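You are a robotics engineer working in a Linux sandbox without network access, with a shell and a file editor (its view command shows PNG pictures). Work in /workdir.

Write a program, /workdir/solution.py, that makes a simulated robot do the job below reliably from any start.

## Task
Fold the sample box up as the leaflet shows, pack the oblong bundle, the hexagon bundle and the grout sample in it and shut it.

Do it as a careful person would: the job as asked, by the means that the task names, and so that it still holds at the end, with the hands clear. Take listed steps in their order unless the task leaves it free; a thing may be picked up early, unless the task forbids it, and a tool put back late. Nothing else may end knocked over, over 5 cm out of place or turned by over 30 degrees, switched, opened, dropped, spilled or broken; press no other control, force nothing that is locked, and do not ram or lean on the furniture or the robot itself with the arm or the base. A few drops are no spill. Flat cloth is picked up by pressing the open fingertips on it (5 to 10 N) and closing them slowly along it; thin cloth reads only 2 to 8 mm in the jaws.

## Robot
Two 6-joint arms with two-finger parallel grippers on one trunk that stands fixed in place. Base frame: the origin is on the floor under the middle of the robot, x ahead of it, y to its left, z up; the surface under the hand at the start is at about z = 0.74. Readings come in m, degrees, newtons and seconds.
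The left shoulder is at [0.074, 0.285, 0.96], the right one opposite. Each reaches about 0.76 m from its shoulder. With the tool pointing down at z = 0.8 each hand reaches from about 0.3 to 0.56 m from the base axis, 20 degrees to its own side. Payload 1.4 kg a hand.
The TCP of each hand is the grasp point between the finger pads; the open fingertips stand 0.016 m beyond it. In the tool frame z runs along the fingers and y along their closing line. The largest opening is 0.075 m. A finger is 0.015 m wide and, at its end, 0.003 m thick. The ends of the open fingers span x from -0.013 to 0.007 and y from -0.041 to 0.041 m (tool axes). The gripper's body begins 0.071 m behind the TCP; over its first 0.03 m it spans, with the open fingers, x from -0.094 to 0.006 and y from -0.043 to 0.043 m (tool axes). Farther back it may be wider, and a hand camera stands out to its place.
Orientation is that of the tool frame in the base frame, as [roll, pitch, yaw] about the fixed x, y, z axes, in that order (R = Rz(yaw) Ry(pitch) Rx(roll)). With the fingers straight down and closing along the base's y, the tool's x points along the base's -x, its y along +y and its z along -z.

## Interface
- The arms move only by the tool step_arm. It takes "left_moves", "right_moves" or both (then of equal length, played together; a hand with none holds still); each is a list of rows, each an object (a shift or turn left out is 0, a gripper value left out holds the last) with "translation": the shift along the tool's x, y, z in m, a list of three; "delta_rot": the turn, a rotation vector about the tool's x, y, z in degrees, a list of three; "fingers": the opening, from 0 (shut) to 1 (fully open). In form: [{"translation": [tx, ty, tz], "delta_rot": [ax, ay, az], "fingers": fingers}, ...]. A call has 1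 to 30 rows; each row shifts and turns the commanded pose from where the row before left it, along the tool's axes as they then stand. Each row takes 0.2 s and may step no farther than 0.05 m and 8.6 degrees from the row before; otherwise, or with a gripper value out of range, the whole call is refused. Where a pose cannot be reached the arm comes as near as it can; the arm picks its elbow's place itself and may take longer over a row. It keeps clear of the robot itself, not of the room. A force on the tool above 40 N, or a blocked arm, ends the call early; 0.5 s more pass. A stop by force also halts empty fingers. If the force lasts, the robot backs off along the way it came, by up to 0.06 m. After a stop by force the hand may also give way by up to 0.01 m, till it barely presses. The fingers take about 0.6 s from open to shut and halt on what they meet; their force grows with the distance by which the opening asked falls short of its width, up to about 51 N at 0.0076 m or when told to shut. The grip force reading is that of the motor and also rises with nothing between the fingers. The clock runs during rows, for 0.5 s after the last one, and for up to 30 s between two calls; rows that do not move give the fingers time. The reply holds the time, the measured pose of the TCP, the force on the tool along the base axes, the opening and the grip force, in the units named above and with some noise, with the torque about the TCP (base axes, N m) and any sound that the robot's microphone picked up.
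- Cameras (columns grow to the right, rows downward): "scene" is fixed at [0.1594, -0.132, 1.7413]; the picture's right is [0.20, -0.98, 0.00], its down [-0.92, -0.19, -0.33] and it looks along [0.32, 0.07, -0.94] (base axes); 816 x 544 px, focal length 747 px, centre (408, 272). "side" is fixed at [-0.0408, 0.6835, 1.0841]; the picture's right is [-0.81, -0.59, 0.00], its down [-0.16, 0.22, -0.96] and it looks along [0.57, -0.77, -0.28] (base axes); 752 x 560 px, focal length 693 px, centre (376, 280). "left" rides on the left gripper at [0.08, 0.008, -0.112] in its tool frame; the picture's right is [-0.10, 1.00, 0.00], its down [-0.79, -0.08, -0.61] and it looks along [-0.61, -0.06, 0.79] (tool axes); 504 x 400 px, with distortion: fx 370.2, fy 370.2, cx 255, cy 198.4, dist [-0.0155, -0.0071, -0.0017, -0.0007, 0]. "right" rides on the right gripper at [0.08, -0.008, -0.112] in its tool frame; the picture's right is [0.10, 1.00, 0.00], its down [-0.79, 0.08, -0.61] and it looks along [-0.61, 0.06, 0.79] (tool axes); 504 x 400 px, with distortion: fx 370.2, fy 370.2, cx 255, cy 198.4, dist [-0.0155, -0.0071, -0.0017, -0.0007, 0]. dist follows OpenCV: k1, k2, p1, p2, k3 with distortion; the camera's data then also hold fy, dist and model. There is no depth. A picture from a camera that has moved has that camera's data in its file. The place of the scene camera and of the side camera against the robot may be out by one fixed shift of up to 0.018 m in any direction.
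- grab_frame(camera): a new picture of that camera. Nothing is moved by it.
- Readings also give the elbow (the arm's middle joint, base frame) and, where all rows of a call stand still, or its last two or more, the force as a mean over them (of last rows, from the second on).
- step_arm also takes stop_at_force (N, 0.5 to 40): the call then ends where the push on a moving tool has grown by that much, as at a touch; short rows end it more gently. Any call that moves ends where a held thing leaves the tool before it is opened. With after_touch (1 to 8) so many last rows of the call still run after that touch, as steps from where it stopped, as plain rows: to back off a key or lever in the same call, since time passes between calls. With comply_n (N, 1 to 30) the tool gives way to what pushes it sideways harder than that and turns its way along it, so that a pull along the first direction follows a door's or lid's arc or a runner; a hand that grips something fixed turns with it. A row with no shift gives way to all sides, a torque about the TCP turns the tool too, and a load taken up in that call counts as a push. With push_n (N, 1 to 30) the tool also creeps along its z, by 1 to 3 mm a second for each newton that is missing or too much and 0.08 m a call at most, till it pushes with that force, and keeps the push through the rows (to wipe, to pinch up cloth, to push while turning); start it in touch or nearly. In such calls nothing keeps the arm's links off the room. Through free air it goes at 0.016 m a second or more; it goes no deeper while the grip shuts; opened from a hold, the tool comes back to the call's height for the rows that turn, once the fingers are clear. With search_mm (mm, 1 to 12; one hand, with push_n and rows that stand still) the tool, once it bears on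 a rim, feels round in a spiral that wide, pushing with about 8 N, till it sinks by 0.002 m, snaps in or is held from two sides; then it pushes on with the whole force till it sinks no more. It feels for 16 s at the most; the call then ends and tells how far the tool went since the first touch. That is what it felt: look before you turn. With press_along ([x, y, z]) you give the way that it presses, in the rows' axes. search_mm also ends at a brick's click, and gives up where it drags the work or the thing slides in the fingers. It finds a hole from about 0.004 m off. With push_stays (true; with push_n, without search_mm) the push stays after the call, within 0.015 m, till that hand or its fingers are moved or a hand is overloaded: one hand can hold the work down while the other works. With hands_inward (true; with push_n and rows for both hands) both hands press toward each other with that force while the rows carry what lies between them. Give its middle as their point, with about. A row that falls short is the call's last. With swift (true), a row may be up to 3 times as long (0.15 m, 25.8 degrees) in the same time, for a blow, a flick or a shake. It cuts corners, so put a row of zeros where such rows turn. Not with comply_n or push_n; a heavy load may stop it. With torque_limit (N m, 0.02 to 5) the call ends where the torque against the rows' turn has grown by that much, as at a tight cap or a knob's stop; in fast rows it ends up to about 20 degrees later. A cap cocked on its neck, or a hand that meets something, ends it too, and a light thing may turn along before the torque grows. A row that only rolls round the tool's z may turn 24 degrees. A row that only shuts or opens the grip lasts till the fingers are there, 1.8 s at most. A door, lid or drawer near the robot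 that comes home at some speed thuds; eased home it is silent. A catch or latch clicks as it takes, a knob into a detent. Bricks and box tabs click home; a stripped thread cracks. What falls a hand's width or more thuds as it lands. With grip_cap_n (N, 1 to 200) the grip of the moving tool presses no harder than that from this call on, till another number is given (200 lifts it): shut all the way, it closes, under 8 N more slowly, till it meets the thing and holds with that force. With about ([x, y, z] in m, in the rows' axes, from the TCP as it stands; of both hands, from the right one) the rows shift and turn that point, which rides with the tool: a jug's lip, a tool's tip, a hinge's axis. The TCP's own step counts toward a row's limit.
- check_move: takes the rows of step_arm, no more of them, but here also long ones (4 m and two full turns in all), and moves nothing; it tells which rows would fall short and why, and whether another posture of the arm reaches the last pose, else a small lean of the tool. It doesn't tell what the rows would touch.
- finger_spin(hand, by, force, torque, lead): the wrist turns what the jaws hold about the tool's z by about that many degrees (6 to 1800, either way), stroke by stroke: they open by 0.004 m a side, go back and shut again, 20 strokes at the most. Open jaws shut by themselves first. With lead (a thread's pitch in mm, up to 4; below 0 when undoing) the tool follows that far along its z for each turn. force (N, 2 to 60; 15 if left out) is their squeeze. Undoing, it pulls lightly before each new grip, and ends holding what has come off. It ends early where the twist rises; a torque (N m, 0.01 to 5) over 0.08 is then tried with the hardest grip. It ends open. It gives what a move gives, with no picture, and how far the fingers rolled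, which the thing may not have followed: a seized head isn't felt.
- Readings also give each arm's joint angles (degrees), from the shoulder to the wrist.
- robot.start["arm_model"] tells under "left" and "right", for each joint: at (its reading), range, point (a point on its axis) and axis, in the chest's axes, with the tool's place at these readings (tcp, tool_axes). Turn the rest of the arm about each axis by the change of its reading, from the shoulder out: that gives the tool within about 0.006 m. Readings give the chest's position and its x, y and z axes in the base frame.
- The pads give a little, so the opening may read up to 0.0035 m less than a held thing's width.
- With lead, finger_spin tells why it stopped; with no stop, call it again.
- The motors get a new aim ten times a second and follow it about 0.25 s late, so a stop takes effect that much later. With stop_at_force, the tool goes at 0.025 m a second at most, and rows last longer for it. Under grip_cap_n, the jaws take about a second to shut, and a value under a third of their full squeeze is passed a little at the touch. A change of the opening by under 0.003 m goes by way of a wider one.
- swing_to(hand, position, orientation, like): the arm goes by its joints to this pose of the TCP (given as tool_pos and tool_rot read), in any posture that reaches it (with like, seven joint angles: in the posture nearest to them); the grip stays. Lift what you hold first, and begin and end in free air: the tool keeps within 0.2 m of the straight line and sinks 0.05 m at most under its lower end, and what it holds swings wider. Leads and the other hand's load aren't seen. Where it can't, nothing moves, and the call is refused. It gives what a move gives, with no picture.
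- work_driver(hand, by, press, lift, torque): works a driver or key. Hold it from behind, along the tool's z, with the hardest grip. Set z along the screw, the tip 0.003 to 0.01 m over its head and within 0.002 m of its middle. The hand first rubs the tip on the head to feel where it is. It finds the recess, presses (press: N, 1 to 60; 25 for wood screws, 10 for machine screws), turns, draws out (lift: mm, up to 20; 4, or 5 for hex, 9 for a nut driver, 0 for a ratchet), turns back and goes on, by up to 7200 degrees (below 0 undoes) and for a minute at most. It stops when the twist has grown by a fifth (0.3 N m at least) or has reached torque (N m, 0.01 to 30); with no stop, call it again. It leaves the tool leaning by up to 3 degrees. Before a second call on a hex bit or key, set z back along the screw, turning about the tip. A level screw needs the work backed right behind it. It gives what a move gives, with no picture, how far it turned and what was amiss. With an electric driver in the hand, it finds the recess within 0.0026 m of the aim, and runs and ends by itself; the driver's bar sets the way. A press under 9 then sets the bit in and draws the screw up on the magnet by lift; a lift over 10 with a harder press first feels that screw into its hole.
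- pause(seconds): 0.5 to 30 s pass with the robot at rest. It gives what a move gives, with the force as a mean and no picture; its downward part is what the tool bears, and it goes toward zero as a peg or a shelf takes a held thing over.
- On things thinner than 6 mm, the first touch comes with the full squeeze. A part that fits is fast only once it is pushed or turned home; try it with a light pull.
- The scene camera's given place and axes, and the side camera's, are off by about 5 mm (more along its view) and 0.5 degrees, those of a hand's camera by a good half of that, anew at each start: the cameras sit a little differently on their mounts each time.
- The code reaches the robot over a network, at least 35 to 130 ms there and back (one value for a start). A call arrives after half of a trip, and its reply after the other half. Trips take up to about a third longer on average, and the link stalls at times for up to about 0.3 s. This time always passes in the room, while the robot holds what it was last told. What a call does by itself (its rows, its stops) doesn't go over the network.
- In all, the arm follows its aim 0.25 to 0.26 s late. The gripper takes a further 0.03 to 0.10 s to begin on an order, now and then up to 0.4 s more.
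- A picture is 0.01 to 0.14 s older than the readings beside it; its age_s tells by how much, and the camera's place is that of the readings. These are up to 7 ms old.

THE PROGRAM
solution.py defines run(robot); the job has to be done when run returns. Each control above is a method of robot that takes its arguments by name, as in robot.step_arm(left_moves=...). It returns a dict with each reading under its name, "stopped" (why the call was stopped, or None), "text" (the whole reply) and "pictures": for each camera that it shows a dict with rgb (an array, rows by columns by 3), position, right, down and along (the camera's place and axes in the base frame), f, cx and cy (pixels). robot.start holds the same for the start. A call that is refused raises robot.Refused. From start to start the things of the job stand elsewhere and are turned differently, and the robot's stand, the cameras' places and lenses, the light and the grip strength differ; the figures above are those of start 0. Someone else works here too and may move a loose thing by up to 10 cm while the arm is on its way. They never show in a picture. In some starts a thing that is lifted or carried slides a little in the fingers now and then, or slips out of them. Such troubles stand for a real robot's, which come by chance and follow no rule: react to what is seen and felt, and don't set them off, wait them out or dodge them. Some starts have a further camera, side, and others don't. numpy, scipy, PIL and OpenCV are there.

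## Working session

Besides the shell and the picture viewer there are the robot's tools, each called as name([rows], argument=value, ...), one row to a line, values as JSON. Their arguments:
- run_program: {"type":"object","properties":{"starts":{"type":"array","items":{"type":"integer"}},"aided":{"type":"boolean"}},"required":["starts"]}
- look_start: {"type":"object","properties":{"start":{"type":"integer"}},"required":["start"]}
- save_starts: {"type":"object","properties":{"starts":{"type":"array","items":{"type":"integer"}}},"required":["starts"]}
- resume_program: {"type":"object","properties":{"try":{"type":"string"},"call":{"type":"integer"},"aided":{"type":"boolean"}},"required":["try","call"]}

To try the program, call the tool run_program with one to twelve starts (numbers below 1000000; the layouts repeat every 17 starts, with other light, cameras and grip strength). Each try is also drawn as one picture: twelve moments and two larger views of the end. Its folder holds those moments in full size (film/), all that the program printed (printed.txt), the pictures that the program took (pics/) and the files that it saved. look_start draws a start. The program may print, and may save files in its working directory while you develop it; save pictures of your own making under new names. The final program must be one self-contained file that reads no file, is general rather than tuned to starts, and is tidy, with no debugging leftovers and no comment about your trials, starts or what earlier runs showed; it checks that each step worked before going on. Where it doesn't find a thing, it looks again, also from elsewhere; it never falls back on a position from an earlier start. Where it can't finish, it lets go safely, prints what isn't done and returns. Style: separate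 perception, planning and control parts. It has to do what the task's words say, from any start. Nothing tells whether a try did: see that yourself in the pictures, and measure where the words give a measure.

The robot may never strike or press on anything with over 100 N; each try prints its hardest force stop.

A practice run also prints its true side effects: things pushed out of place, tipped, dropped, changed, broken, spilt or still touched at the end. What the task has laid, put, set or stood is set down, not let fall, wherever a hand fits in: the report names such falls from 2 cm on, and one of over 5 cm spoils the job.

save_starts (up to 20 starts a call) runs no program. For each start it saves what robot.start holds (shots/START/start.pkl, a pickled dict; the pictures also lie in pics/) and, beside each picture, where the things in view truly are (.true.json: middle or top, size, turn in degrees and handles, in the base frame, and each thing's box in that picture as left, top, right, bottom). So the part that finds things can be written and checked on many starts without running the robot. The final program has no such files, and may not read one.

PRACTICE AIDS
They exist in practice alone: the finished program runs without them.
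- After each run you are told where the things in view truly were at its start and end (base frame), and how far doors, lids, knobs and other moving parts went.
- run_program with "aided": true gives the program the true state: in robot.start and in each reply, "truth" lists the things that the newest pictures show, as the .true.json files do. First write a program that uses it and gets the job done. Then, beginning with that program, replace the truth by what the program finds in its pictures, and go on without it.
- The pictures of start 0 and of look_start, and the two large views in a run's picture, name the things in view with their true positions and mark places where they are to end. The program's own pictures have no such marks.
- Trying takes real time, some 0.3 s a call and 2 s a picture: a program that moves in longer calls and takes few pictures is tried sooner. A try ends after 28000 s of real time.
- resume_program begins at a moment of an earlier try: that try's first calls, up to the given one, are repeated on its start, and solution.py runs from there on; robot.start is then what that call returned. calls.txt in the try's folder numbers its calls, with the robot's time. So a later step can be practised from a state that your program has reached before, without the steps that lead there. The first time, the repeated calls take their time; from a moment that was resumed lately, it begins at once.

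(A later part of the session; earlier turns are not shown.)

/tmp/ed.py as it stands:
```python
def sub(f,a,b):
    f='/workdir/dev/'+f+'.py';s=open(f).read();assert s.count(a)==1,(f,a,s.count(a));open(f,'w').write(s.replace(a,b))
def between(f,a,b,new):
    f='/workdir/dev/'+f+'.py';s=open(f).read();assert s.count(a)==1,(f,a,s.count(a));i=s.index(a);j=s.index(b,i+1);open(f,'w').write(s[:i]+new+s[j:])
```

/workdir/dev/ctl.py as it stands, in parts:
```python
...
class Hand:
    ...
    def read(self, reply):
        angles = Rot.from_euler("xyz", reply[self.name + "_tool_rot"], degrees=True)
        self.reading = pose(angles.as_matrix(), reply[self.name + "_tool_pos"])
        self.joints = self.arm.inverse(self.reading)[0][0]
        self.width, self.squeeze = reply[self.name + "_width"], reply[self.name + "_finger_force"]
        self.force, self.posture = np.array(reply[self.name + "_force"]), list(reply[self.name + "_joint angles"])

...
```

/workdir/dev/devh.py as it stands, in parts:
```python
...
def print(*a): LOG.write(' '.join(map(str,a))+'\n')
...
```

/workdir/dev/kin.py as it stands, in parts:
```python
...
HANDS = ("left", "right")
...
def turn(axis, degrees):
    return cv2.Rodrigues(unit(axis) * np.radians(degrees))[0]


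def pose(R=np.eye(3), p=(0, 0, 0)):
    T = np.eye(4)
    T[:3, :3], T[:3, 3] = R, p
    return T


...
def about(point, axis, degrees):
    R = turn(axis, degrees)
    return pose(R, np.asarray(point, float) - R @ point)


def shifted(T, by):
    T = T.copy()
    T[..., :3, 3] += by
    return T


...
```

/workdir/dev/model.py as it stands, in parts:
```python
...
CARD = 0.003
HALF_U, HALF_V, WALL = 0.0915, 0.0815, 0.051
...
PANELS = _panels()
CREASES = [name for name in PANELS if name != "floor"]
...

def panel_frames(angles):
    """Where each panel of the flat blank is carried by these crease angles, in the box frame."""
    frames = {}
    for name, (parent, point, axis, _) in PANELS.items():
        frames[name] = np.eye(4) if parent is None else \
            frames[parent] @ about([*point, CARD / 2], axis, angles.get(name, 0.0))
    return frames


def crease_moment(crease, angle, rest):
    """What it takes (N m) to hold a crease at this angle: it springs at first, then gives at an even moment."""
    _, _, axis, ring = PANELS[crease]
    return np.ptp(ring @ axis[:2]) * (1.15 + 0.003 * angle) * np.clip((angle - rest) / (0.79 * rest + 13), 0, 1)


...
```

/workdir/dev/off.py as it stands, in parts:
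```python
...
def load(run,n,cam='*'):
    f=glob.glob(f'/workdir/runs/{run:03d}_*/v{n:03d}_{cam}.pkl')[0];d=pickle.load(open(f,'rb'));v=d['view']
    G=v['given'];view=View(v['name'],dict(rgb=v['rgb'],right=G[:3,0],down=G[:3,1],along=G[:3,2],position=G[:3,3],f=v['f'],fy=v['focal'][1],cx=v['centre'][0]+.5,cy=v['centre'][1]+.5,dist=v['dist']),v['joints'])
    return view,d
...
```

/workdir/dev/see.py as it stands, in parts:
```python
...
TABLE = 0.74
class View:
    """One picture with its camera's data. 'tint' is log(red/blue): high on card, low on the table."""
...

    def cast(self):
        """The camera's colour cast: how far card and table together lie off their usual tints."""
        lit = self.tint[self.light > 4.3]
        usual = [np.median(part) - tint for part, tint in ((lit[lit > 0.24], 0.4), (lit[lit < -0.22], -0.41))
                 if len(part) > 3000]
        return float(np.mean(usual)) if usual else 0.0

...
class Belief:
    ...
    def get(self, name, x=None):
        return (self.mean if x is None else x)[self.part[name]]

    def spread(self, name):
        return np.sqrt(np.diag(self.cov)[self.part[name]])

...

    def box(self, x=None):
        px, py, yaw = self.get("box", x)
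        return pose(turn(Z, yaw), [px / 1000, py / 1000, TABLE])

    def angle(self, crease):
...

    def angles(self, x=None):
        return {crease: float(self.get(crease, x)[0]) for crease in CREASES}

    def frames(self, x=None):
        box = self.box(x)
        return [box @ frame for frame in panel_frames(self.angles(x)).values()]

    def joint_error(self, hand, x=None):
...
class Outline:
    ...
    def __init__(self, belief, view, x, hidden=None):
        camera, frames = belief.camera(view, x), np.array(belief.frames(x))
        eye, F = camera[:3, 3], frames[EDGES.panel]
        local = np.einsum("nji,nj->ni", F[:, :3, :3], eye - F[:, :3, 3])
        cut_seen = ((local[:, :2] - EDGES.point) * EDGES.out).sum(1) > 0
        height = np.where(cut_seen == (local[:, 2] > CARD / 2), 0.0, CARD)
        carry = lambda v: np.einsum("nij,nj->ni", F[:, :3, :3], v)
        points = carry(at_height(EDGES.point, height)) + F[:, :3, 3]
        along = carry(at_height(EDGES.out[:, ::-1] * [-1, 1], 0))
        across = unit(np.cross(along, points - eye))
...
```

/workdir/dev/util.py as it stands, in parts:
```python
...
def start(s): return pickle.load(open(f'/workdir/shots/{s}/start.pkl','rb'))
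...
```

View /tmp/m.png

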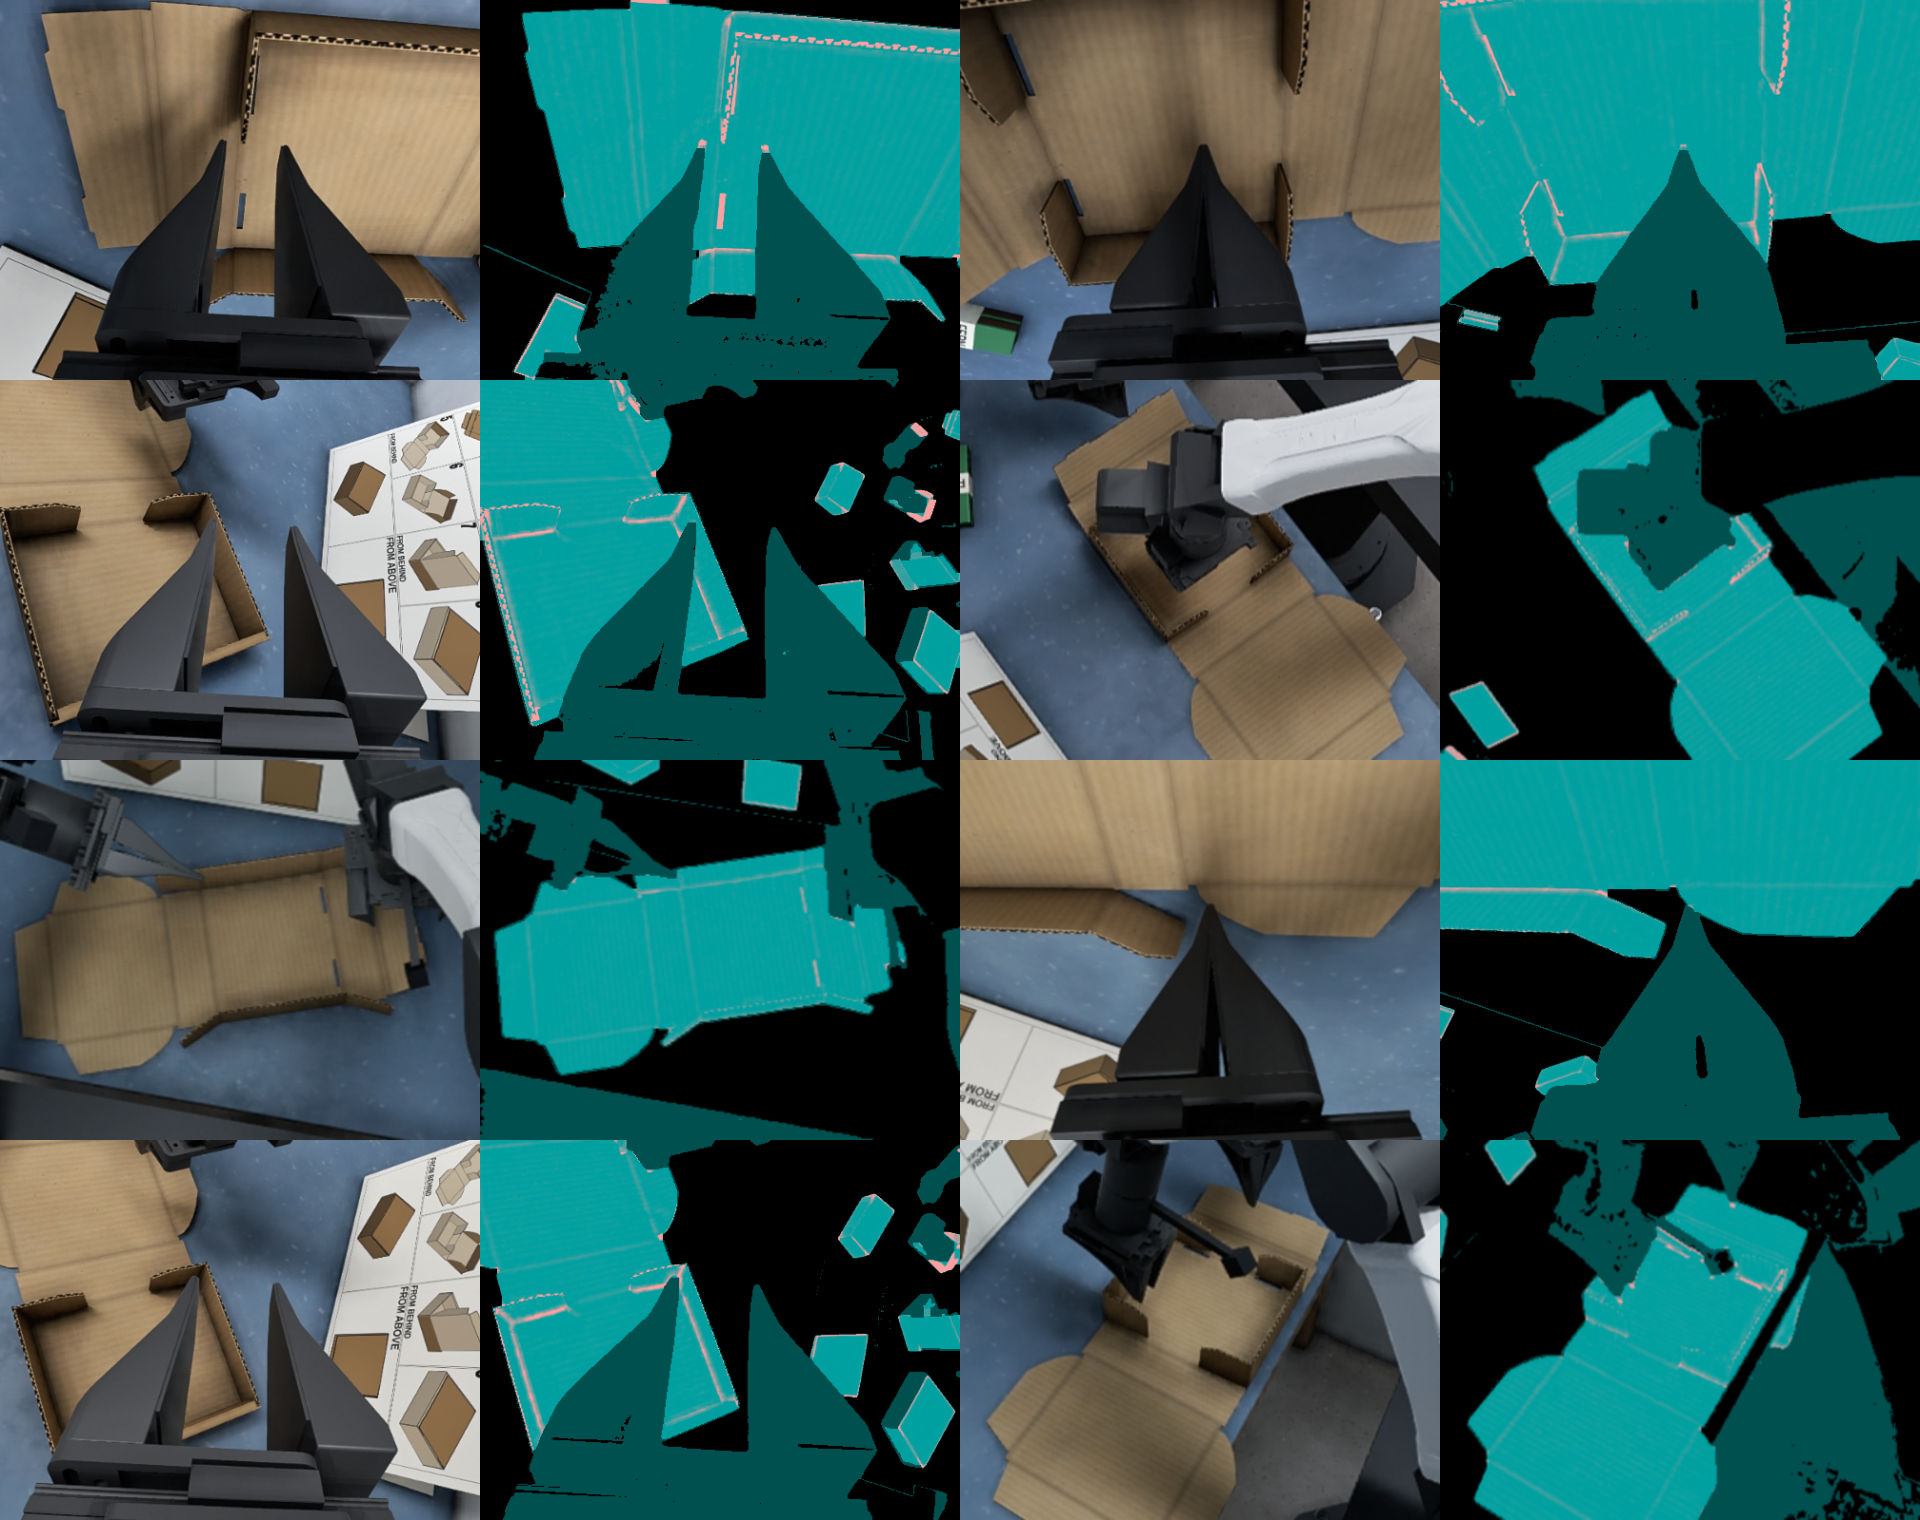

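```bash
cd /workdir; cat dev/shape.py; sed -n 1,235p dev/plan.py
```

```text
# ----------------------------------------------------------------------------- shapes, as balls (x, y, z, radius)

def finger_balls(width):
    balls = []
    for up, count in ((2.5, 3), (11, 4), (21, 4), (34, 4), (50, 4), (68, 4)):
        thick = 2.3 + 0.16 * up + 0.21 * max(up - 28, 0)
        radius = thick / 2 + 1
        for x in np.linspace(-6 - 0.78 * up + radius, 7.5 + 0.03 * up - radius, count):
            balls += [(x, side * (500 * width + thick / 2), 1000 * TIP - up, radius) for side in (-1, 1)]
    return np.array(balls) / 1000


BODY = np.array([(x, y, -80, 15) for x in (-81, -44, -7) for y in (-32, 0, 32)] +
                [(-85, y, -62, 11) for y in (-30, 0, 30)] +
                [(-44, 0, -105, 33), (-44, 0, -135, 33), (-44, 0, -168, 40),
                 (0, 0, -104, 10), (20, 0, -106, 10), (40, 0, -108, 10), (60, 0, -110, 10), (82, 0, -114, 22)]) / 1000


def carried(frames, balls):
    centres = np.einsum("nij,kj->nki", frames[:, :3, :3], balls[:, :3]) + frames[:, None, :3, 3]
    return np.concatenate([centres, np.broadcast_to(balls[:, 3:], (*centres.shape[:2], 1))], 2)


def hand_balls(tools, width):
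    return carried(tools, np.vstack([finger_balls(width), BODY]))


def thing_balls(name):
    length, width, height = ITEMS[name] / 2
    return np.array([(x, y, 0, height + 0.002) for x in np.linspace(height - length, length - height, 4)
                     for y in (height - width, width - height)])


def arm_balls(skeleton):
    """Balls along the upper arm, the forearm and the wrist's links."""
    shoulder, elbow, crook, neck, wrist, motor = skeleton.transpose(1, 0, 2)
    links = [(shoulder, elbow, 0.046, 5), (elbow, crook, 0.05, 1), (crook, neck, 0.042, 5), (neck, wrist, 0.04, 2),
             (neck, motor, 0.038, 2)]
    return np.stack([np.column_stack([a + (b - a) * (i + 1) / count, np.full(len(a), radius)])
                     for a, b, radius, count in links for i in range(count)], 1)


# ----------------------------------------------------------------------------- planning: what is in the way

BASES = {"left": np.array([0.06, 0.3, 0.92]), "right": np.array([0.06, -0.3, 0.92])}
FINGER_BALLS = len(finger_balls(0))
HAND_BALLS = FINGER_BALLS + len(BODY)


def block(frame, low, high):
    """A box as six planes (normal, offset)."""
    normals = np.vstack([frame[:3, :3].T, -frame[:3, :3].T])
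    return np.column_stack([normals, normals @ frame[:3, 3] + np.r_[high, -np.array(low)]])


TRUNK = block(np.eye(4), (-0.1, -0.45, 0), (0.172, 0.45, 0.895))


def gaps(balls, solids):
    """The least room between each set of balls (..., n, 4) and the solids."""
    if not len(solids):
        return np.ones(balls.shape[:-2])
    planes = np.float32(solids).transpose(1, 0, 2)
    centres = np.float32(balls[..., :3]).reshape(-1, 3)
    beyond = centres @ planes[0, :, :3].T - planes[0, :, 3]
    for plane in planes[1:]:
        np.maximum(beyond, centres @ plane[:, :3].T - plane[:, 3], out=beyond)
    return (beyond.min(1).reshape(balls.shape[:-1]) - balls[..., 3]).min(-1)


def ball_gaps(sets, others):
    """The least room between each set of balls (..., n, 4) and other balls (m, 4)."""
    a, b = np.float32(sets).reshape(-1, 4), np.float32(others)
    square = (a[:, :3] ** 2).sum(1)[:, None] + (b[:, :3] ** 2).sum(1) - 2 * a[:, :3] @ b[:, :3].T
    return ((np.sqrt(np.maximum(square, 0)) - b[:, 3]).min(1) - a[:, 3]).reshape(sets.shape[:-1]).min(-1)


def shortfall(value, least, ample):
    """A cost that is 0 where the value is ample, 1 where it just does, and endless below."""
    return np.where(value < least, np.inf, np.clip((ample - value) / (ample - least), 0, 1) ** 2)


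class Scene:
    """The arms, the table, the leaflet, the loose things and the box, as the planner takes them."""

    def __init__(self, arms, eye, table, leaflet, things, box, angles, whim=0, bumps=0):
        self.arms, self.eye, self.table, self.leaflet = arms, eye, table, leaflet
        self.things, self.box, self.angles, self.whim, self.loads = things, box, angles, whim, {}
        self.wary = 0.02 * min(bumps, 3)
        deep, wide, high = LEAFLET
        stand = block(leaflet, (0, -wide / 2 - 0.015, 0), (deep, wide / 2 + 0.015, high))
        for row, x in ((0, deep), (3, 0)):
            normal = leaflet[:3, :3] @ unit([high * np.sign(x - deep / 2), 0, deep / 2])
            stand[row] = [*normal, normal @ apply(leaflet, [x, 0, 0])]
        corner = find_corner(table)
        self.walls = [block(corner, (-0.015, -2, -1), (2, 3, 2)), block(corner, (-3, -2, -1), (2, 0.02, 2))]
        self.fixed = [stand, block(np.eye(4), (-0.1, -0.45, 0.8), (0.172, 0.45, 0.895)), *self.walls]
        self.top = block(np.eye(4), (-1, -2, 0), (2, 2, TABLE))

    def but(self, **changes):
        other = copy.copy(self)
        other.__dict__.update(changes)
        return other

    def on_table(self, points):
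        """How far inside the table's outline these points lie."""
        inward = unit(np.roll(self.table, -1, 0) - self.table)[:, ::-1] * [-1, 1]
        return (points[..., :2] @ inward.T - (inward * self.table).sum(1)).min(-1)

    def loose(self):
        """The things that are not in the box."""
        return {name: frame for name, frame in self.things.items()
                if np.abs(apply(inv(self.box), frame[:3, 3])[:2]).max() > 0.07}

    def solids(self, angles=None, touched=()):
        """The solids that the fingers must keep off, and those that they may touch."""
        frames = panel_frames({**self.angles, **(angles or {})})
        parts = {name: block(self.box @ frames[name], [*ring.min(0), 0], [*ring.max(0), CARD])
                 for name, (*_, ring) in PANELS.items()}
        parts.update({name: block(frame, -ITEMS[name] / 2, ITEMS[name] / 2) for name, frame in self.things.items()})
        flat = [name for name in frames if apply(frames[name], at_height(PANELS[name][3], 0))[:, 2].max() < 0.006]
        touched = {*touched, *(flat if "table" in touched else ())}
        parts["table"] = self.top
        return (self.fixed + [solid for name, solid in parts.items() if name not in touched],
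                [solid for name, solid in parts.items() if name in touched])

    def balls(self, hand, tools, width):
        parts = [hand_balls(tools, width), arm_balls(self.arms[hand].inverse(tools)[2])]
        return np.concatenate(parts + ([carried(tools, self.loads[hand])] if hand in self.loads else []), 1)

    def room(self, hand, balls, angles=None, touched=()):
        """Room around the fingers and around the rest of the arm."""
        off, met = self.solids(angles, touched)
        trunk = np.concatenate([balls[:, HAND_BALLS:HAND_BALLS + 5], np.tile([*BASES[hand], 0.05], (len(balls), 1, 1))], 1)
        body = balls[:, FINGER_BALLS:HAND_BALLS]
        own = np.linalg.norm(body[:, :, None, :3] - trunk[:, None, :, :3], axis=3) - body[..., 3:] - trunk[:, None, :, 3]
        rest = np.minimum(gaps(balls[:, FINGER_BALLS:], off + met), own.min((1, 2)) - 0.012)
        return gaps(balls[:, :FINGER_BALLS], off), rest


# ----------------------------------------------------------------------------- planning: choosing how to hold the hands

class Option:
    """One hand's way through a piece of work: its key poses in the box frame and what they were made from."""

    def __init__(self, hand, cost, keys, balls, made_of):
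        self.hand, self.cost, self.keys, self.made_of = hand, cost, keys, made_of
        self.balls = self.sweeps = balls


def orientations(tilts, turns=16):
    """Tool axes for fingers that point down, leaning by these angles toward all sides."""
    around = [turn(Z, a) for a in np.arange(turns) * 360 / turns]
    leans = [side @ turn(Y, tilt) @ -Z for tilt in tilts for side in (around if tilt else around[:1])]
    return np.array([aim(along, side @ X) for along in leans for side in around])


def tool_poses(axes, tips, tip=(0, 0, TIP)):
    """Poses with these axes that put a point of the tool at these places."""
    T = np.zeros((*np.broadcast_shapes(axes.shape[:-2], tips.shape[:-1]), 4, 4))
    T[..., :3, :3], T[..., :3, 3], T[..., 3, 3] = axes, tips - axes @ np.array(tip, float), 1
    return T


def raised(tools, by):
    return shifted(tools, by * Z)


def strain_cost(scene, hand, tools, press):
    """Pressing down needs a command far beyond the hand, which must stay in range and off the robot."""
    arm = scene.arms[hand]
    command = arm.strained(tools, -press * Z)
    way = np.linalg.norm(command[:, :3, 3] - tools[:, :3, 3], axis=1)
    angle = np.degrees(Rot.from_matrix(command[:, :3, :3] @ tools[:, :3, :3].transpose(0, 2, 1)).magnitude())
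    room = gaps(carried(command, BODY), [TRUNK])
    return shortfall(-np.maximum(way / 0.125, angle / 23), -1, -0.6) + shortfall(room, 0.005, 0.02 + scene.wary) + \
        shortfall(arm.inverse(command)[1], 1, 6)


def options(scene, keys, checks, cost, made_of, hands=HANDS, count=12, tried=260, press=0.0, pressing=(-1,)):
    """The best and unlike ones among many ways (n, k, 4, 4); checks tell each key's width, creases and contacts.
    After a failed try the scene's whim stirs the costs, so that the next one goes another way."""
    found = []
    cost = cost + 0.35 * min(scene.whim, 2) * np.random.default_rng(scene.whim).random(len(cost))
    for hand in hands:
        index = np.flatnonzero(np.isfinite(cost))
        tools = scene.box @ keys[index]
        joints, margin, skeleton = scene.arms[hand].inverse(tools)
        joints, shape = joints.reshape(*tools.shape[:2], 6), tools.shape[:2]
        total = cost[index] + shortfall(margin.reshape(shape).min(1, initial=90), 5, 22)
        total[np.abs(np.diff(joints, axis=1)).max((1, 2), initial=0) > 100] = np.inf
        able = np.isfinite(total)
        if press and able.any():
            total[able] += np.max([strain_cost(scene, hand, tools[able, k], press) for k in pressing], 0)
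        marks = np.concatenate([tools[:, 1, :3, 3] + tools[:, 1, :3, :3] @ p for p in ([0.08, 0, -0.11], [-0.04, 0, -0.17])], 1)
        best = unlike(total, marks, tried, 0.03)
        if not len(best):
            continue
        balls, fingers, rest = [], [], []
        for k, (width, angles, touched) in enumerate(checks):
            balls.append(scene.balls(hand, tools[best, k], width))
            for values, value in zip((fingers, rest), scene.room(hand, balls[-1], angles, touched)):
                values.append(value)
        total = total[best] + shortfall(np.min(fingers, 0), 0.002, 0.012) + shortfall(np.min(rest, 0), 0.005, 0.025)
        found += [Option(hand, total[i], keys[index[best[i]]], np.concatenate([b[i] for b in balls]), made_of[index[best[i]]])
                  for i in unlike(total, marks[best], count, 0.05)]
    return sorted(found, key=lambda option: option.cost)


def unlike(cost, marks, count, apart):
    cost, chosen = cost.copy(), []
    while len(chosen) < count and np.isfinite(cost).any():
        chosen.append(int(cost.argmin()))
        cost[((marks - marks[chosen[-1]]) ** 2).sum(1) < apart ** 2] = np.inf
    return np.array(chosen, int)


def best_alone(found):
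    return min(((option.cost, option) for option in found), key=lambda plan: plan[0], default=(np.inf, None))


def best_pair(scene, workers, holders, extra=lambda worker, holder: 0.0):
    """The worker and the holder that keep clear of each other at the least cost, with that cost."""
    best = (np.inf, None, None)
    for worker in workers:
        others = [(h, worker.cost + h.cost + extra(worker, h)) for h in holders if h.hand != worker.hand]
        others = [(holder, cost) for holder, cost in others if cost < best[0]]
        for first in range(0, len(others), 20):
            batch = [(holder, cost) for holder, cost in others[first:first + 20] if cost < best[0]]
            if batch:
                room = ball_gaps(np.array([holder.balls[::2] for holder, _ in batch]), worker.balls[::2])
                for (holder, cost), penalty in zip(batch, 2 * shortfall(room, 0.022 + scene.wary / 2, 0.07 + scene.wary)):
                    best = min(best, (cost + penalty, worker, holder), key=lambda pair: pair[0])
    return best


# ----------------------------------------------------------------------------- planning: folds

HOVER, JAWS, HOLD_PRESS, ROLL_PRESS, NIP_PRESS = 0.085, 0.03, 18.0, 26.0, 27.0
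_up = np.arange(0, 60, 1.5)
_thick = 2.3 + 0.16 * _up + 0.21 * np.maximum(_up - 28, 0)
SHUT_FINGERS = np.vstack([np.column_stack([x, side * y, -_up]) for side in (-1, 1)
                          for x, y in ((6.3 + 0.04 * _up, _thick), (-6 - 0.78 * _up, 2.3 + 0.06 * _up))]) / 1000
LEANS = orientations((0, 8, 16, 24, 32, 40))
HOLDS = orientations((0, 12, 24, 36, 45), 12)


def tilt_of(axes):
    return np.degrees(np.arccos(np.clip(-axes[..., 2, 2], -1, 1)))


def leading(axes, way, up):
    """The point of the shut fingers, so far above their lowest, that lies farthest along this way."""
    points = np.einsum("nij,mj->nmi", axes, SHUT_FINGERS)
    height = points[..., 2] - points[..., 2].min(1, keepdims=True)
    pick = np.where(np.abs(height - up) < 0.0016, points @ way, -1).argmax(1)
    return points[np.arange(len(axes)), pick]


class Fold:
    """A panel that is pushed round or pinched near a place on its free edge."""

    def __init__(self, crease, panel, edge, outward, places, depth=0.014, roll=29):
        self.crease, self.panel, self.places, self.depth, self.roll = crease, panel, places, depth, roll
        self.edge, self.outward = np.array([*edge, 0.0]), np.array([*outward, 0.0])
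        self.along = np.abs(np.cross(self.outward, Z))
        self.family = [n for n, carried in zip(PANELS, EDGES.carried_by[crease]) if carried]

    def states(self, now, over, count):
        """The creases as the panel is pushed round; those between it and the pushed edge give a little."""
        start, between = now[self.crease], self.family[1:self.family.index(self.panel) + 1]
        return [{**now, self.crease: x, **{name: now[name] + 11 * min((x - start) / 15, 1) for name in between}}
                for x in np.linspace(start, over, count)]

    def corner(self, angles, place):
```

```bash
cd /workdir; grep -nE "^(def|class) |^[A-Z_, ]+ = " dev/plan.py dev/kin.py | cut -c1-150; sed -n '/^def plan_watch/,/^def /p' dev/plan.py; sed -n '/^def turn/,/^class Arm/p' dev/kin.py
```

```text
dev/plan.py:5:BASES = {"left": np.array([0.06, 0.3, 0.92]), "right": np.array([0.06, -0.3, 0.92])}
dev/plan.py:6:FINGER_BALLS = len(finger_balls(0))
dev/plan.py:7:HAND_BALLS = FINGER_BALLS + len(BODY)
dev/plan.py:10:def block(frame, low, high):
dev/plan.py:16:TRUNK = block(np.eye(4), (-0.1, -0.45, 0), (0.172, 0.45, 0.895))
dev/plan.py:19:def gaps(balls, solids):
dev/plan.py:31:def ball_gaps(sets, others):
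dev/plan.py:38:def shortfall(value, least, ample):
dev/plan.py:43:class Scene:
dev/plan.py:103:class Option:
dev/plan.py:111:def orientations(tilts, turns=16):
dev/plan.py:118:def tool_poses(axes, tips, tip=(0, 0, TIP)):
dev/plan.py:120:    T = np.zeros((*np.broadcast_shapes(axes.shape[:-2], tips.shape[:-1]), 4, 4))
dev/plan.py:125:def raised(tools, by):
dev/plan.py:129:def strain_cost(scene, hand, tools, press):
dev/plan.py:140:def options(scene, keys, checks, cost, made_of, hands=HANDS, count=12, tried=260, press=0.0, pressing=(-1,)):
dev/plan.py:170:def unlike(cost, marks, count, apart):
dev/plan.py:178:def best_alone(found):
dev/plan.py:182:def best_pair(scene, workers, holders, extra=lambda worker, holder: 0.0):
dev/plan.py:199:HOVER, JAWS, HOLD_PRESS, ROLL_PRESS, NIP_PRESS = 0.085, 0.03, 18.0, 26.0, 27.0
dev/plan.py:202:SHUT_FINGERS = np.vstack([np.column_stack([x, side * y, -_up]) for side in (-1, 1)
dev/plan.py:204:LEANS = orientations((0, 8, 16, 24, 32, 40))
dev/plan.py:205:HOLDS = orientations((0, 12, 24, 36, 45), 12)
dev/plan.py:208:def tilt_of(axes):
dev/plan.py:212:def leading(axes, way, up):
dev/plan.py:220:class Fold:
dev/plan.py:287:FOLDS = {"flap": Fold("flap", "flap", (0, FLAP_END), (0, 1), (-0.045, 0, 0.045)),
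dev/plan.py:298:def holders(scene, spots, states, workers):
dev/plan.py:316:def straddling(axes, outward, inner_tips, roll, width):
dev/plan.py:323:def plan_lift(scene, crease):
dev/plan.py:340:def grid(us, vs):
dev/plan.py:344:def pushers(scene, fold, states):
dev/plan.py:358:def plan_fold(scene, crease, states):
dev/plan.py:372:def is_flat(angles, crease, least=0.0115):
dev/plan.py:377:def folding_cost(scene, crease, over):
dev/plan.py:383:def pinching(axes, frame, spot):
dev/plan.py:388:def plan_pinch(scene, crease, states, jaws=JAWS, twist=np.eye(4), shifts=(), pitches=range(-36, 37, 9), count=12):
dev/plan.py:403:def ear_states(ear, first, goal, count):
dev/plan.py:408:def plan_ear(scene, ear):
dev/plan.py:424:def ear_jaws(lead):
dev/plan.py:428:def plan_slide(scene, goal):
dev/plan.py:435:def lifting_states(now, count):
dev/plan.py:441:def plan_lid_lift(scene):
dev/plan.py:449:RAISED, LOWERED = {"back": 56, "lid": 24}, {"back": 90, "lid": 66}
dev/plan.py:450:TUCK_REACH, TUCK_GRIP = 0.033, 0.028
dev/plan.py:453:def raising_states(now, count):
dev/plan.py:459:def plan_raise(scene):
dev/plan.py:463:def tuck_stations(level, place, start):
dev/plan.py:492:def plan_tuck(scene):
dev/plan.py:514:def shutting_cost(scene):
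dev/plan.py:518:CHAIN = ("front", "top", "inner")
dev/plan.py:519:ROLL_LEAN, ROLL_REACH, RAIL = 22, 0.03, np.array([-0.09, 0, -0.07])
dev/plan.py:520:PRESSING = ((65, 14, 12), (80, 18, 13), (90, 22, 14), (90, 45, 15), (90, 68, 17))
dev/plan.py:522:TUCKING = (((89, 85, 20), 22, 0.014, 0), ((89, 85, 36), 22, 0.006, 0.15), ((89, 84, 50), 20, 0.001, 0.37),
dev/plan.py:526:def roll_stations(level, place, start):
dev/plan.py:560:def bearing(level, place):
dev/plan.py:566:def plan_roll(scene):
dev/plan.py:587:STANDS = np.array([(x, y, yaw) for x in np.arange(0.29, 0.48, 0.02) for y in np.arange(-0.16, 0.21, 0.03)
dev/plan.py:589:STAND_SCALE = np.array([1.6, 1.0, 0.0035])
dev/plan.py:591:HANDY = {"near": [(0.41, 0.02, 20), (0.39, 0.03, 40)], "far": [(0.33, 0.02, 20), (0.36, 0.03, 40), (0.33, 0.02, -15)],
dev/plan.py:600:def standing(stands):
dev/plan.py:605:def stand_of(box):
dev/plan.py:609:def free_slides(scene, goals):
dev/plan.py:628:def plan_stand(scene, work, cost_of, good, tried=16):
dev/plan.py:647:GRIP_TURNS = {"oblong bundle": 2, "hexagon bundle": 6, "grout sample": 18}
dev/plan.py:648:SLOT_V = {"oblong bundle": 0.01, "hexagon bundle": 0.04, "grout sample": -0.023}
dev/plan.py:649:WORK_MIDDLE = np.array([0.38, 0.0])
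dev/plan.py:652:def grasps(name):
dev/plan.py:663:def drawn_back(tools):
dev/plan.py:667:def plan_carry(scene, name, goals, dear, height):
dev/plan.py:683:def plan_parking(scene, name):
dev/plan.py:700:def plan_packing(scene, name):
dev/plan.py:712:OUTLOOKS = np.array([turn(Z, azimuth) @ turn(Y, elevation) @ aim(X, -Y) @ turn(Z, roll) for azimuth in range(0, 360, 15)
dev/plan.py:716:def plan_watch(scene, hand, mount, target, now, avoid=None, distance=0.33):
dev/plan.py:744:def plan_travel(scene, now, goals, widths, random):
dev/kin.py:7:X, Y, Z = np.eye(3)
dev/kin.py:8:NONE = np.zeros(3)
dev/kin.py:9:HANDS = ("left", "right")
dev/kin.py:10:STIFFNESS = np.radians([80.0, 80.0, 80.0, 10.0, 10.0, 10.0])
dev/kin.py:13:def unit(v):
dev/kin.py:18:def turn(axis, degrees):
dev/kin.py:22:def pose(R=np.eye(3), p=(0, 0, 0)):
dev/kin.py:23:    T = np.eye(4)
dev/kin.py:28:def inv(T):
dev/kin.py:32:def apply(T, points):
dev/kin.py:36:def about(point, axis, degrees):
dev/kin.py:37:    R = turn(axis, degrees)
dev/kin.py:41:def shifted(T, by):
dev/kin.py:42:    T = T.copy()
dev/kin.py:47:def rotvec(R):
dev/kin.py:51:def aim(along, x_hint):
dev/kin.py:58:def blend(A, B, s):
dev/kin.py:63:def wrap(degrees):
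dev/kin.py:67:class Arm:
dev/kin.py:95:        T = np.eye(4)
dev/kin.py:97:            T = T @ about(point, axis, change)
dev/kin.py:103:        R = poses[:, :3, :3]
dev/kin.py:139:            T = T @ about(point, axis, change)
dev/kin.py:151:            R = Rot.from_rotvec(axis * give[:, None]).as_matrix()
def plan_watch(scene, hand, mount, target, now, avoid=None, distance=0.33):
    """A pose from which the hand's camera sees the target, clear of other balls and of the scene camera's view;
    failing that, one in which the hand is just out of the way."""
    scales, own = np.repeat([0.8, 1.0, 1.25, 1.5, 1.8], len(OUTLOOKS)), np.sign(BASES[hand][1])
    axes = np.tile(OUTLOOKS, (5, 1, 1))
    watching = tool_poses(axes, target - distance * scales[:, None] * axes[:, :, 2], (0, 0, 0)) @ inv(mount)
    resting = np.array([pose(turn(Z, yaw) @ aim(-Z, -X), (x, own * y, z)) for yaw in (-45, 0, 45) for x in (0.26, 0.33, 0.4)
                        for y in (0.2, 0.27, 0.34, 0.45, 0.55) for z in (0.9, 1.0, 1.08)])
    sight = np.array([[*(target + s * (scene.eye - target)), 0.1 * (1 - s)] for s in np.arange(0.1, 0.6, 0.06)])
    best = (np.inf, None)
    for tools, cost in ((watching, np.abs(scales - 1)), (resting, 3.0)):
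        joints, margin, skeleton = scene.arms[hand].inverse(tools)
        cost = cost + shortfall(margin, 8, 25) + np.abs(joints - scene.arms[hand].inverse(now)[0]).max(1) / 150
        cost += shortfall(tools[:, 2, 3] - TABLE, 0.075, 0.12) + (tilt_of(tools) / 60) ** 2
        cost += shortfall(tools[:, 0, 3], 0.22, 0.28) + shortfall(tools[:, 1, 3] * own, -0.02, 0.1)
        cost += shortfall(gaps(arm_balls(skeleton), scene.walls), 0.015, 0.03)
        index = unlike(cost, np.column_stack([(tools @ mount)[:, :3, 3], tools[:, :3, 3]]), 250, 0.05)
        if not len(index):
            continue
        balls = scene.balls(hand, tools[index], OPEN)
        cost = cost[index] + shortfall(np.minimum(*scene.room(hand, balls)), 0.015, 0.05)
        cost += np.clip(-ball_gaps(balls[:, FINGER_BALLS:], sight) / 0.1, 0, None)
        if avoid is not None:
            cost += 12 * shortfall(ball_gaps(balls[:, ::2], avoid[::2]), 0.04, 0.2)
        best = min(best, (cost.min(), tools[index[cost.argmin()]]), key=lambda choice: choice[0])
    return best[1]


def plan_travel(scene, now, goals, widths, random):
def turn(axis, degrees):
    return cv2.Rodrigues(unit(axis) * np.radians(degrees))[0]


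def pose(R=np.eye(3), p=(0, 0, 0)):
    T = np.eye(4)
    T[:3, :3], T[:3, 3] = R, p
    return T


def inv(T):
    return pose(T[:3, :3].T, -T[:3, :3].T @ T[:3, 3])


def apply(T, points):
    return np.asarray(points, float) @ T[:3, :3].T + T[:3, 3]


def about(point, axis, degrees):
    R = turn(axis, degrees)
    return pose(R, np.asarray(point, float) - R @ point)


def shifted(T, by):
    T = T.copy()
    T[..., :3, 3] += by
    return T


def rotvec(R):
    return np.degrees(Rot.from_matrix(R).as_rotvec())


def aim(along, x_hint):
    """Tool axes with the fingers along one direction and x nearest to another."""
    z = unit(along)
    y = unit(np.cross(z, x_hint))
    return np.stack([np.cross(y, z), y, z], 1)


def blend(A, B, s):
    w = Rot.from_matrix(A[:3, :3].T @ B[:3, :3]).as_rotvec()
    return pose(A[:3, :3] @ cv2.Rodrigues(w * s)[0], A[:3, 3] * (1 - s) + B[:3, 3] * s)


def wrap(degrees):
    return (np.asarray(degrees) + 180.0) % 360.0 - 180.0


class Arm:
```

```bash
cd /workdir; cp -r dev /tmp/dev_bak_040; cat /tmp/ed.py; cat > /tmp/e1.py <<'E'
exec(open('/tmp/ed.py').read())
between('model','def panel_frames','def crease_moment','''def _twist(point, axis):
    rates = np.zeros((4, 4))
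    rates[:3, :3], rates[:3, 3] = np.cross(np.eye(3), axis), np.cross([*point, CARD / 2], axis)
    return rates


TWISTS = {name: _twist(point, axis) for name, (_, point, axis, _) in PANELS.items()}


def hinged(name, degrees):
    """A panel's turn about its crease (the floor's about the upright), for one angle or many."""
    angle, rates = np.radians(degrees)[..., None, None], TWISTS[name]
    return np.eye(4) + np.sin(angle) * rates + (1 - np.cos(angle)) * (rates @ rates)


def panel_frames(angles, floor=np.eye(4)):
    """Where each panel of the flat blank is carried by these crease angles; in the box frame, unless that is given."""
    frames = {}
    for name, (parent, *_) in PANELS.items():
        frames[name] = floor if parent is None else frames[parent] @ hinged(name, angles.get(name, 0.0))
    return frames


''')
sub('see','''    def box(self, x=None):
        px, py, yaw = self.get("box", x)
        return pose(turn(Z, yaw), [px / 1000, py / 1000, TABLE])
''','''    def box(self, x=None):
        place = self.get("box", x)
        return shifted(hinged("floor", place[..., 2]), place * [0.001, 0.001, 0] + TABLE * Z)
''')
sub('see','return (self.mean if x is None else x)[self.part[name]]','return (self.mean if x is None else x)[..., self.part[name]]')
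sub('see','''        box = self.box(x)
        return [box @ frame for frame in panel_frames(self.angles(x)).values()]
''','''        """The panels' frames in the base frame, for one estimate or many."""
        angles = {crease: self.get(crease, x)[..., 0] for crease in CREASES}
        return np.array(list(panel_frames(angles, self.box(x)).values()))
''')
sub('see','''    def angles(self, x=None):
        return {crease: float(self.get(crease, x)[0]) for crease in CREASES}
''','''    def angles(self):
        return {crease: self.angle(crease) for crease in CREASES}

    def unsure(self, spread):
        return [crease for crease in CREASES if self.spread(crease) > spread]
''')
sub('see','np.array(belief.frames(x))','belief.frames(x)')
sub('see','''
    def cast(self):''','''        self.card = cv2.morphologyEx(np.uint8(self.tint > 0.2), cv2.MORPH_CLOSE, np.ones((5, 5)))
        self.lines = self.find_lines()

    def find_lines(self):
        """How sharply the card's brightness changes: high along cut edges and where one panel stands before another."""
        red, inner = np.log(self.rgb[..., 0] + np.float32(25)), np.float32(cv2.erode(self.card, np.ones((3, 3))))
        blur = lambda image, by: cv2.GaussianBlur(image * inner, (0, 0), by) / (cv2.GaussianBlur(inner, (0, 0), by) + 1e-3)
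        size = 1.0 if self.name in HANDS else 0.7
        return blur(np.abs(blur(red, 0.7 * size) - blur(red, 2.2 * size)), 1.6 * size) * inner

    def cast(self):''')
E
python3 /tmp/e1.py
cat > /tmp/z.py <<'E'
import sys;sys.path.insert(0,'/workdir/dev')
from off import *
print(np.abs(hinged('near',37.)-about([-HALF_U,0,CARD/2],Y,37)).max(),np.abs(hinged('floor',20.)-pose(turn(Z,20))).max())
def ld(r,n,cam='*'):
    f=sorted(glob.glob(f'/workdir/runs/{r}/v{n}_{cam}.pkl'))
    f=f[len(f)//2];d=pickle.load(open(f,'rb'));v=d['view'];G=v['given']
    pic=dict(rgb=v['rgb'],right=G[:3,0],down=G[:3,1],along=G[:3,2],position=G[:3,3],f=v['f'],fy=v['focal'][1],cx=v['centre'][0]+.5,cy=v['centre'][1]+.5,dist=v['dist'])
    cast=View(v['name'],start(int(r.split('start')[1])%17)['pictures'][v['name']]).cast()
    return View(v['name'],pic,v['joints'],cast),d
out=[]
for r,n,c in (('040_start8','239','*'),('040_start8','354','*'),('040_start8','438','*'),('040_start8','355','*'),('039_start15','2*','scene'),('040_start11','3*','left'),('039_start0','6*','right'),('040_start1','3*','scene')):
    v,d=ld(r,n,c);print(np.percentile(v.lines[v.lines>0],[25,50,75,90,97])*1000)
    ims=[v.rgb,cv2.applyColorMap(np.uint8(np.clip(v.lines*2500,0,255)),cv2.COLORMAP_JET)[...,::-1].copy()]
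    if v.name=='scene':
        t=d['after'][0];G=v.given;p=(np.array([t[0]/1000,t[1]/1000+0.03,.74])-G[:3,3])@G[:3,:3];c=(p[:2]/p[2]*v.f+v.centre)
        ims=[cv2.resize(cv2.getRectSubPix(im,(336,266),tuple(map(float,c))),(504,400)) for im in ims]
    out.append(np.hstack([cv2.resize(i,(400,316)) for i in ims]))
cv2.imwrite('/tmp/m.png',np.vstack([np.hstack(out[i:i+2]) for i in range(0,8,2)])[...,::-1])
E
python3 /tmp/z.py
```

```text
def sub(f,a,b):
    f='/workdir/dev/'+f+'.py';s=open(f).read();assert s.count(a)==1,(f,a,s.count(a));open(f,'w').write(s.replace(a,b))
def between(f,a,b,new):
    f='/workdir/dev/'+f+'.py';s=open(f).read();assert s.count(a)==1,(f,a,s.count(a));i=s.index(a);j=s.index(b,i+1);open(f,'w').write(s[:i]+new+s[j:])
0.0 0.0
[  4.2   6.1  10.6  29.8 151.1]
[ 4.4  6.1  9.3 20.4 84.1]
[  5.7   8.1  16.   66.1 150.9]
[ 10.1  12.8  18.3  36.3 120. ]
[ 7.7  9.8 16.  36.5 75.3]
[  3.9   5.7  10.9  41.5 100.1]
[ 4.2  6.3 11.  37.2 85. ]
[  9.   11.6  18.4  55.1 123.5]
```

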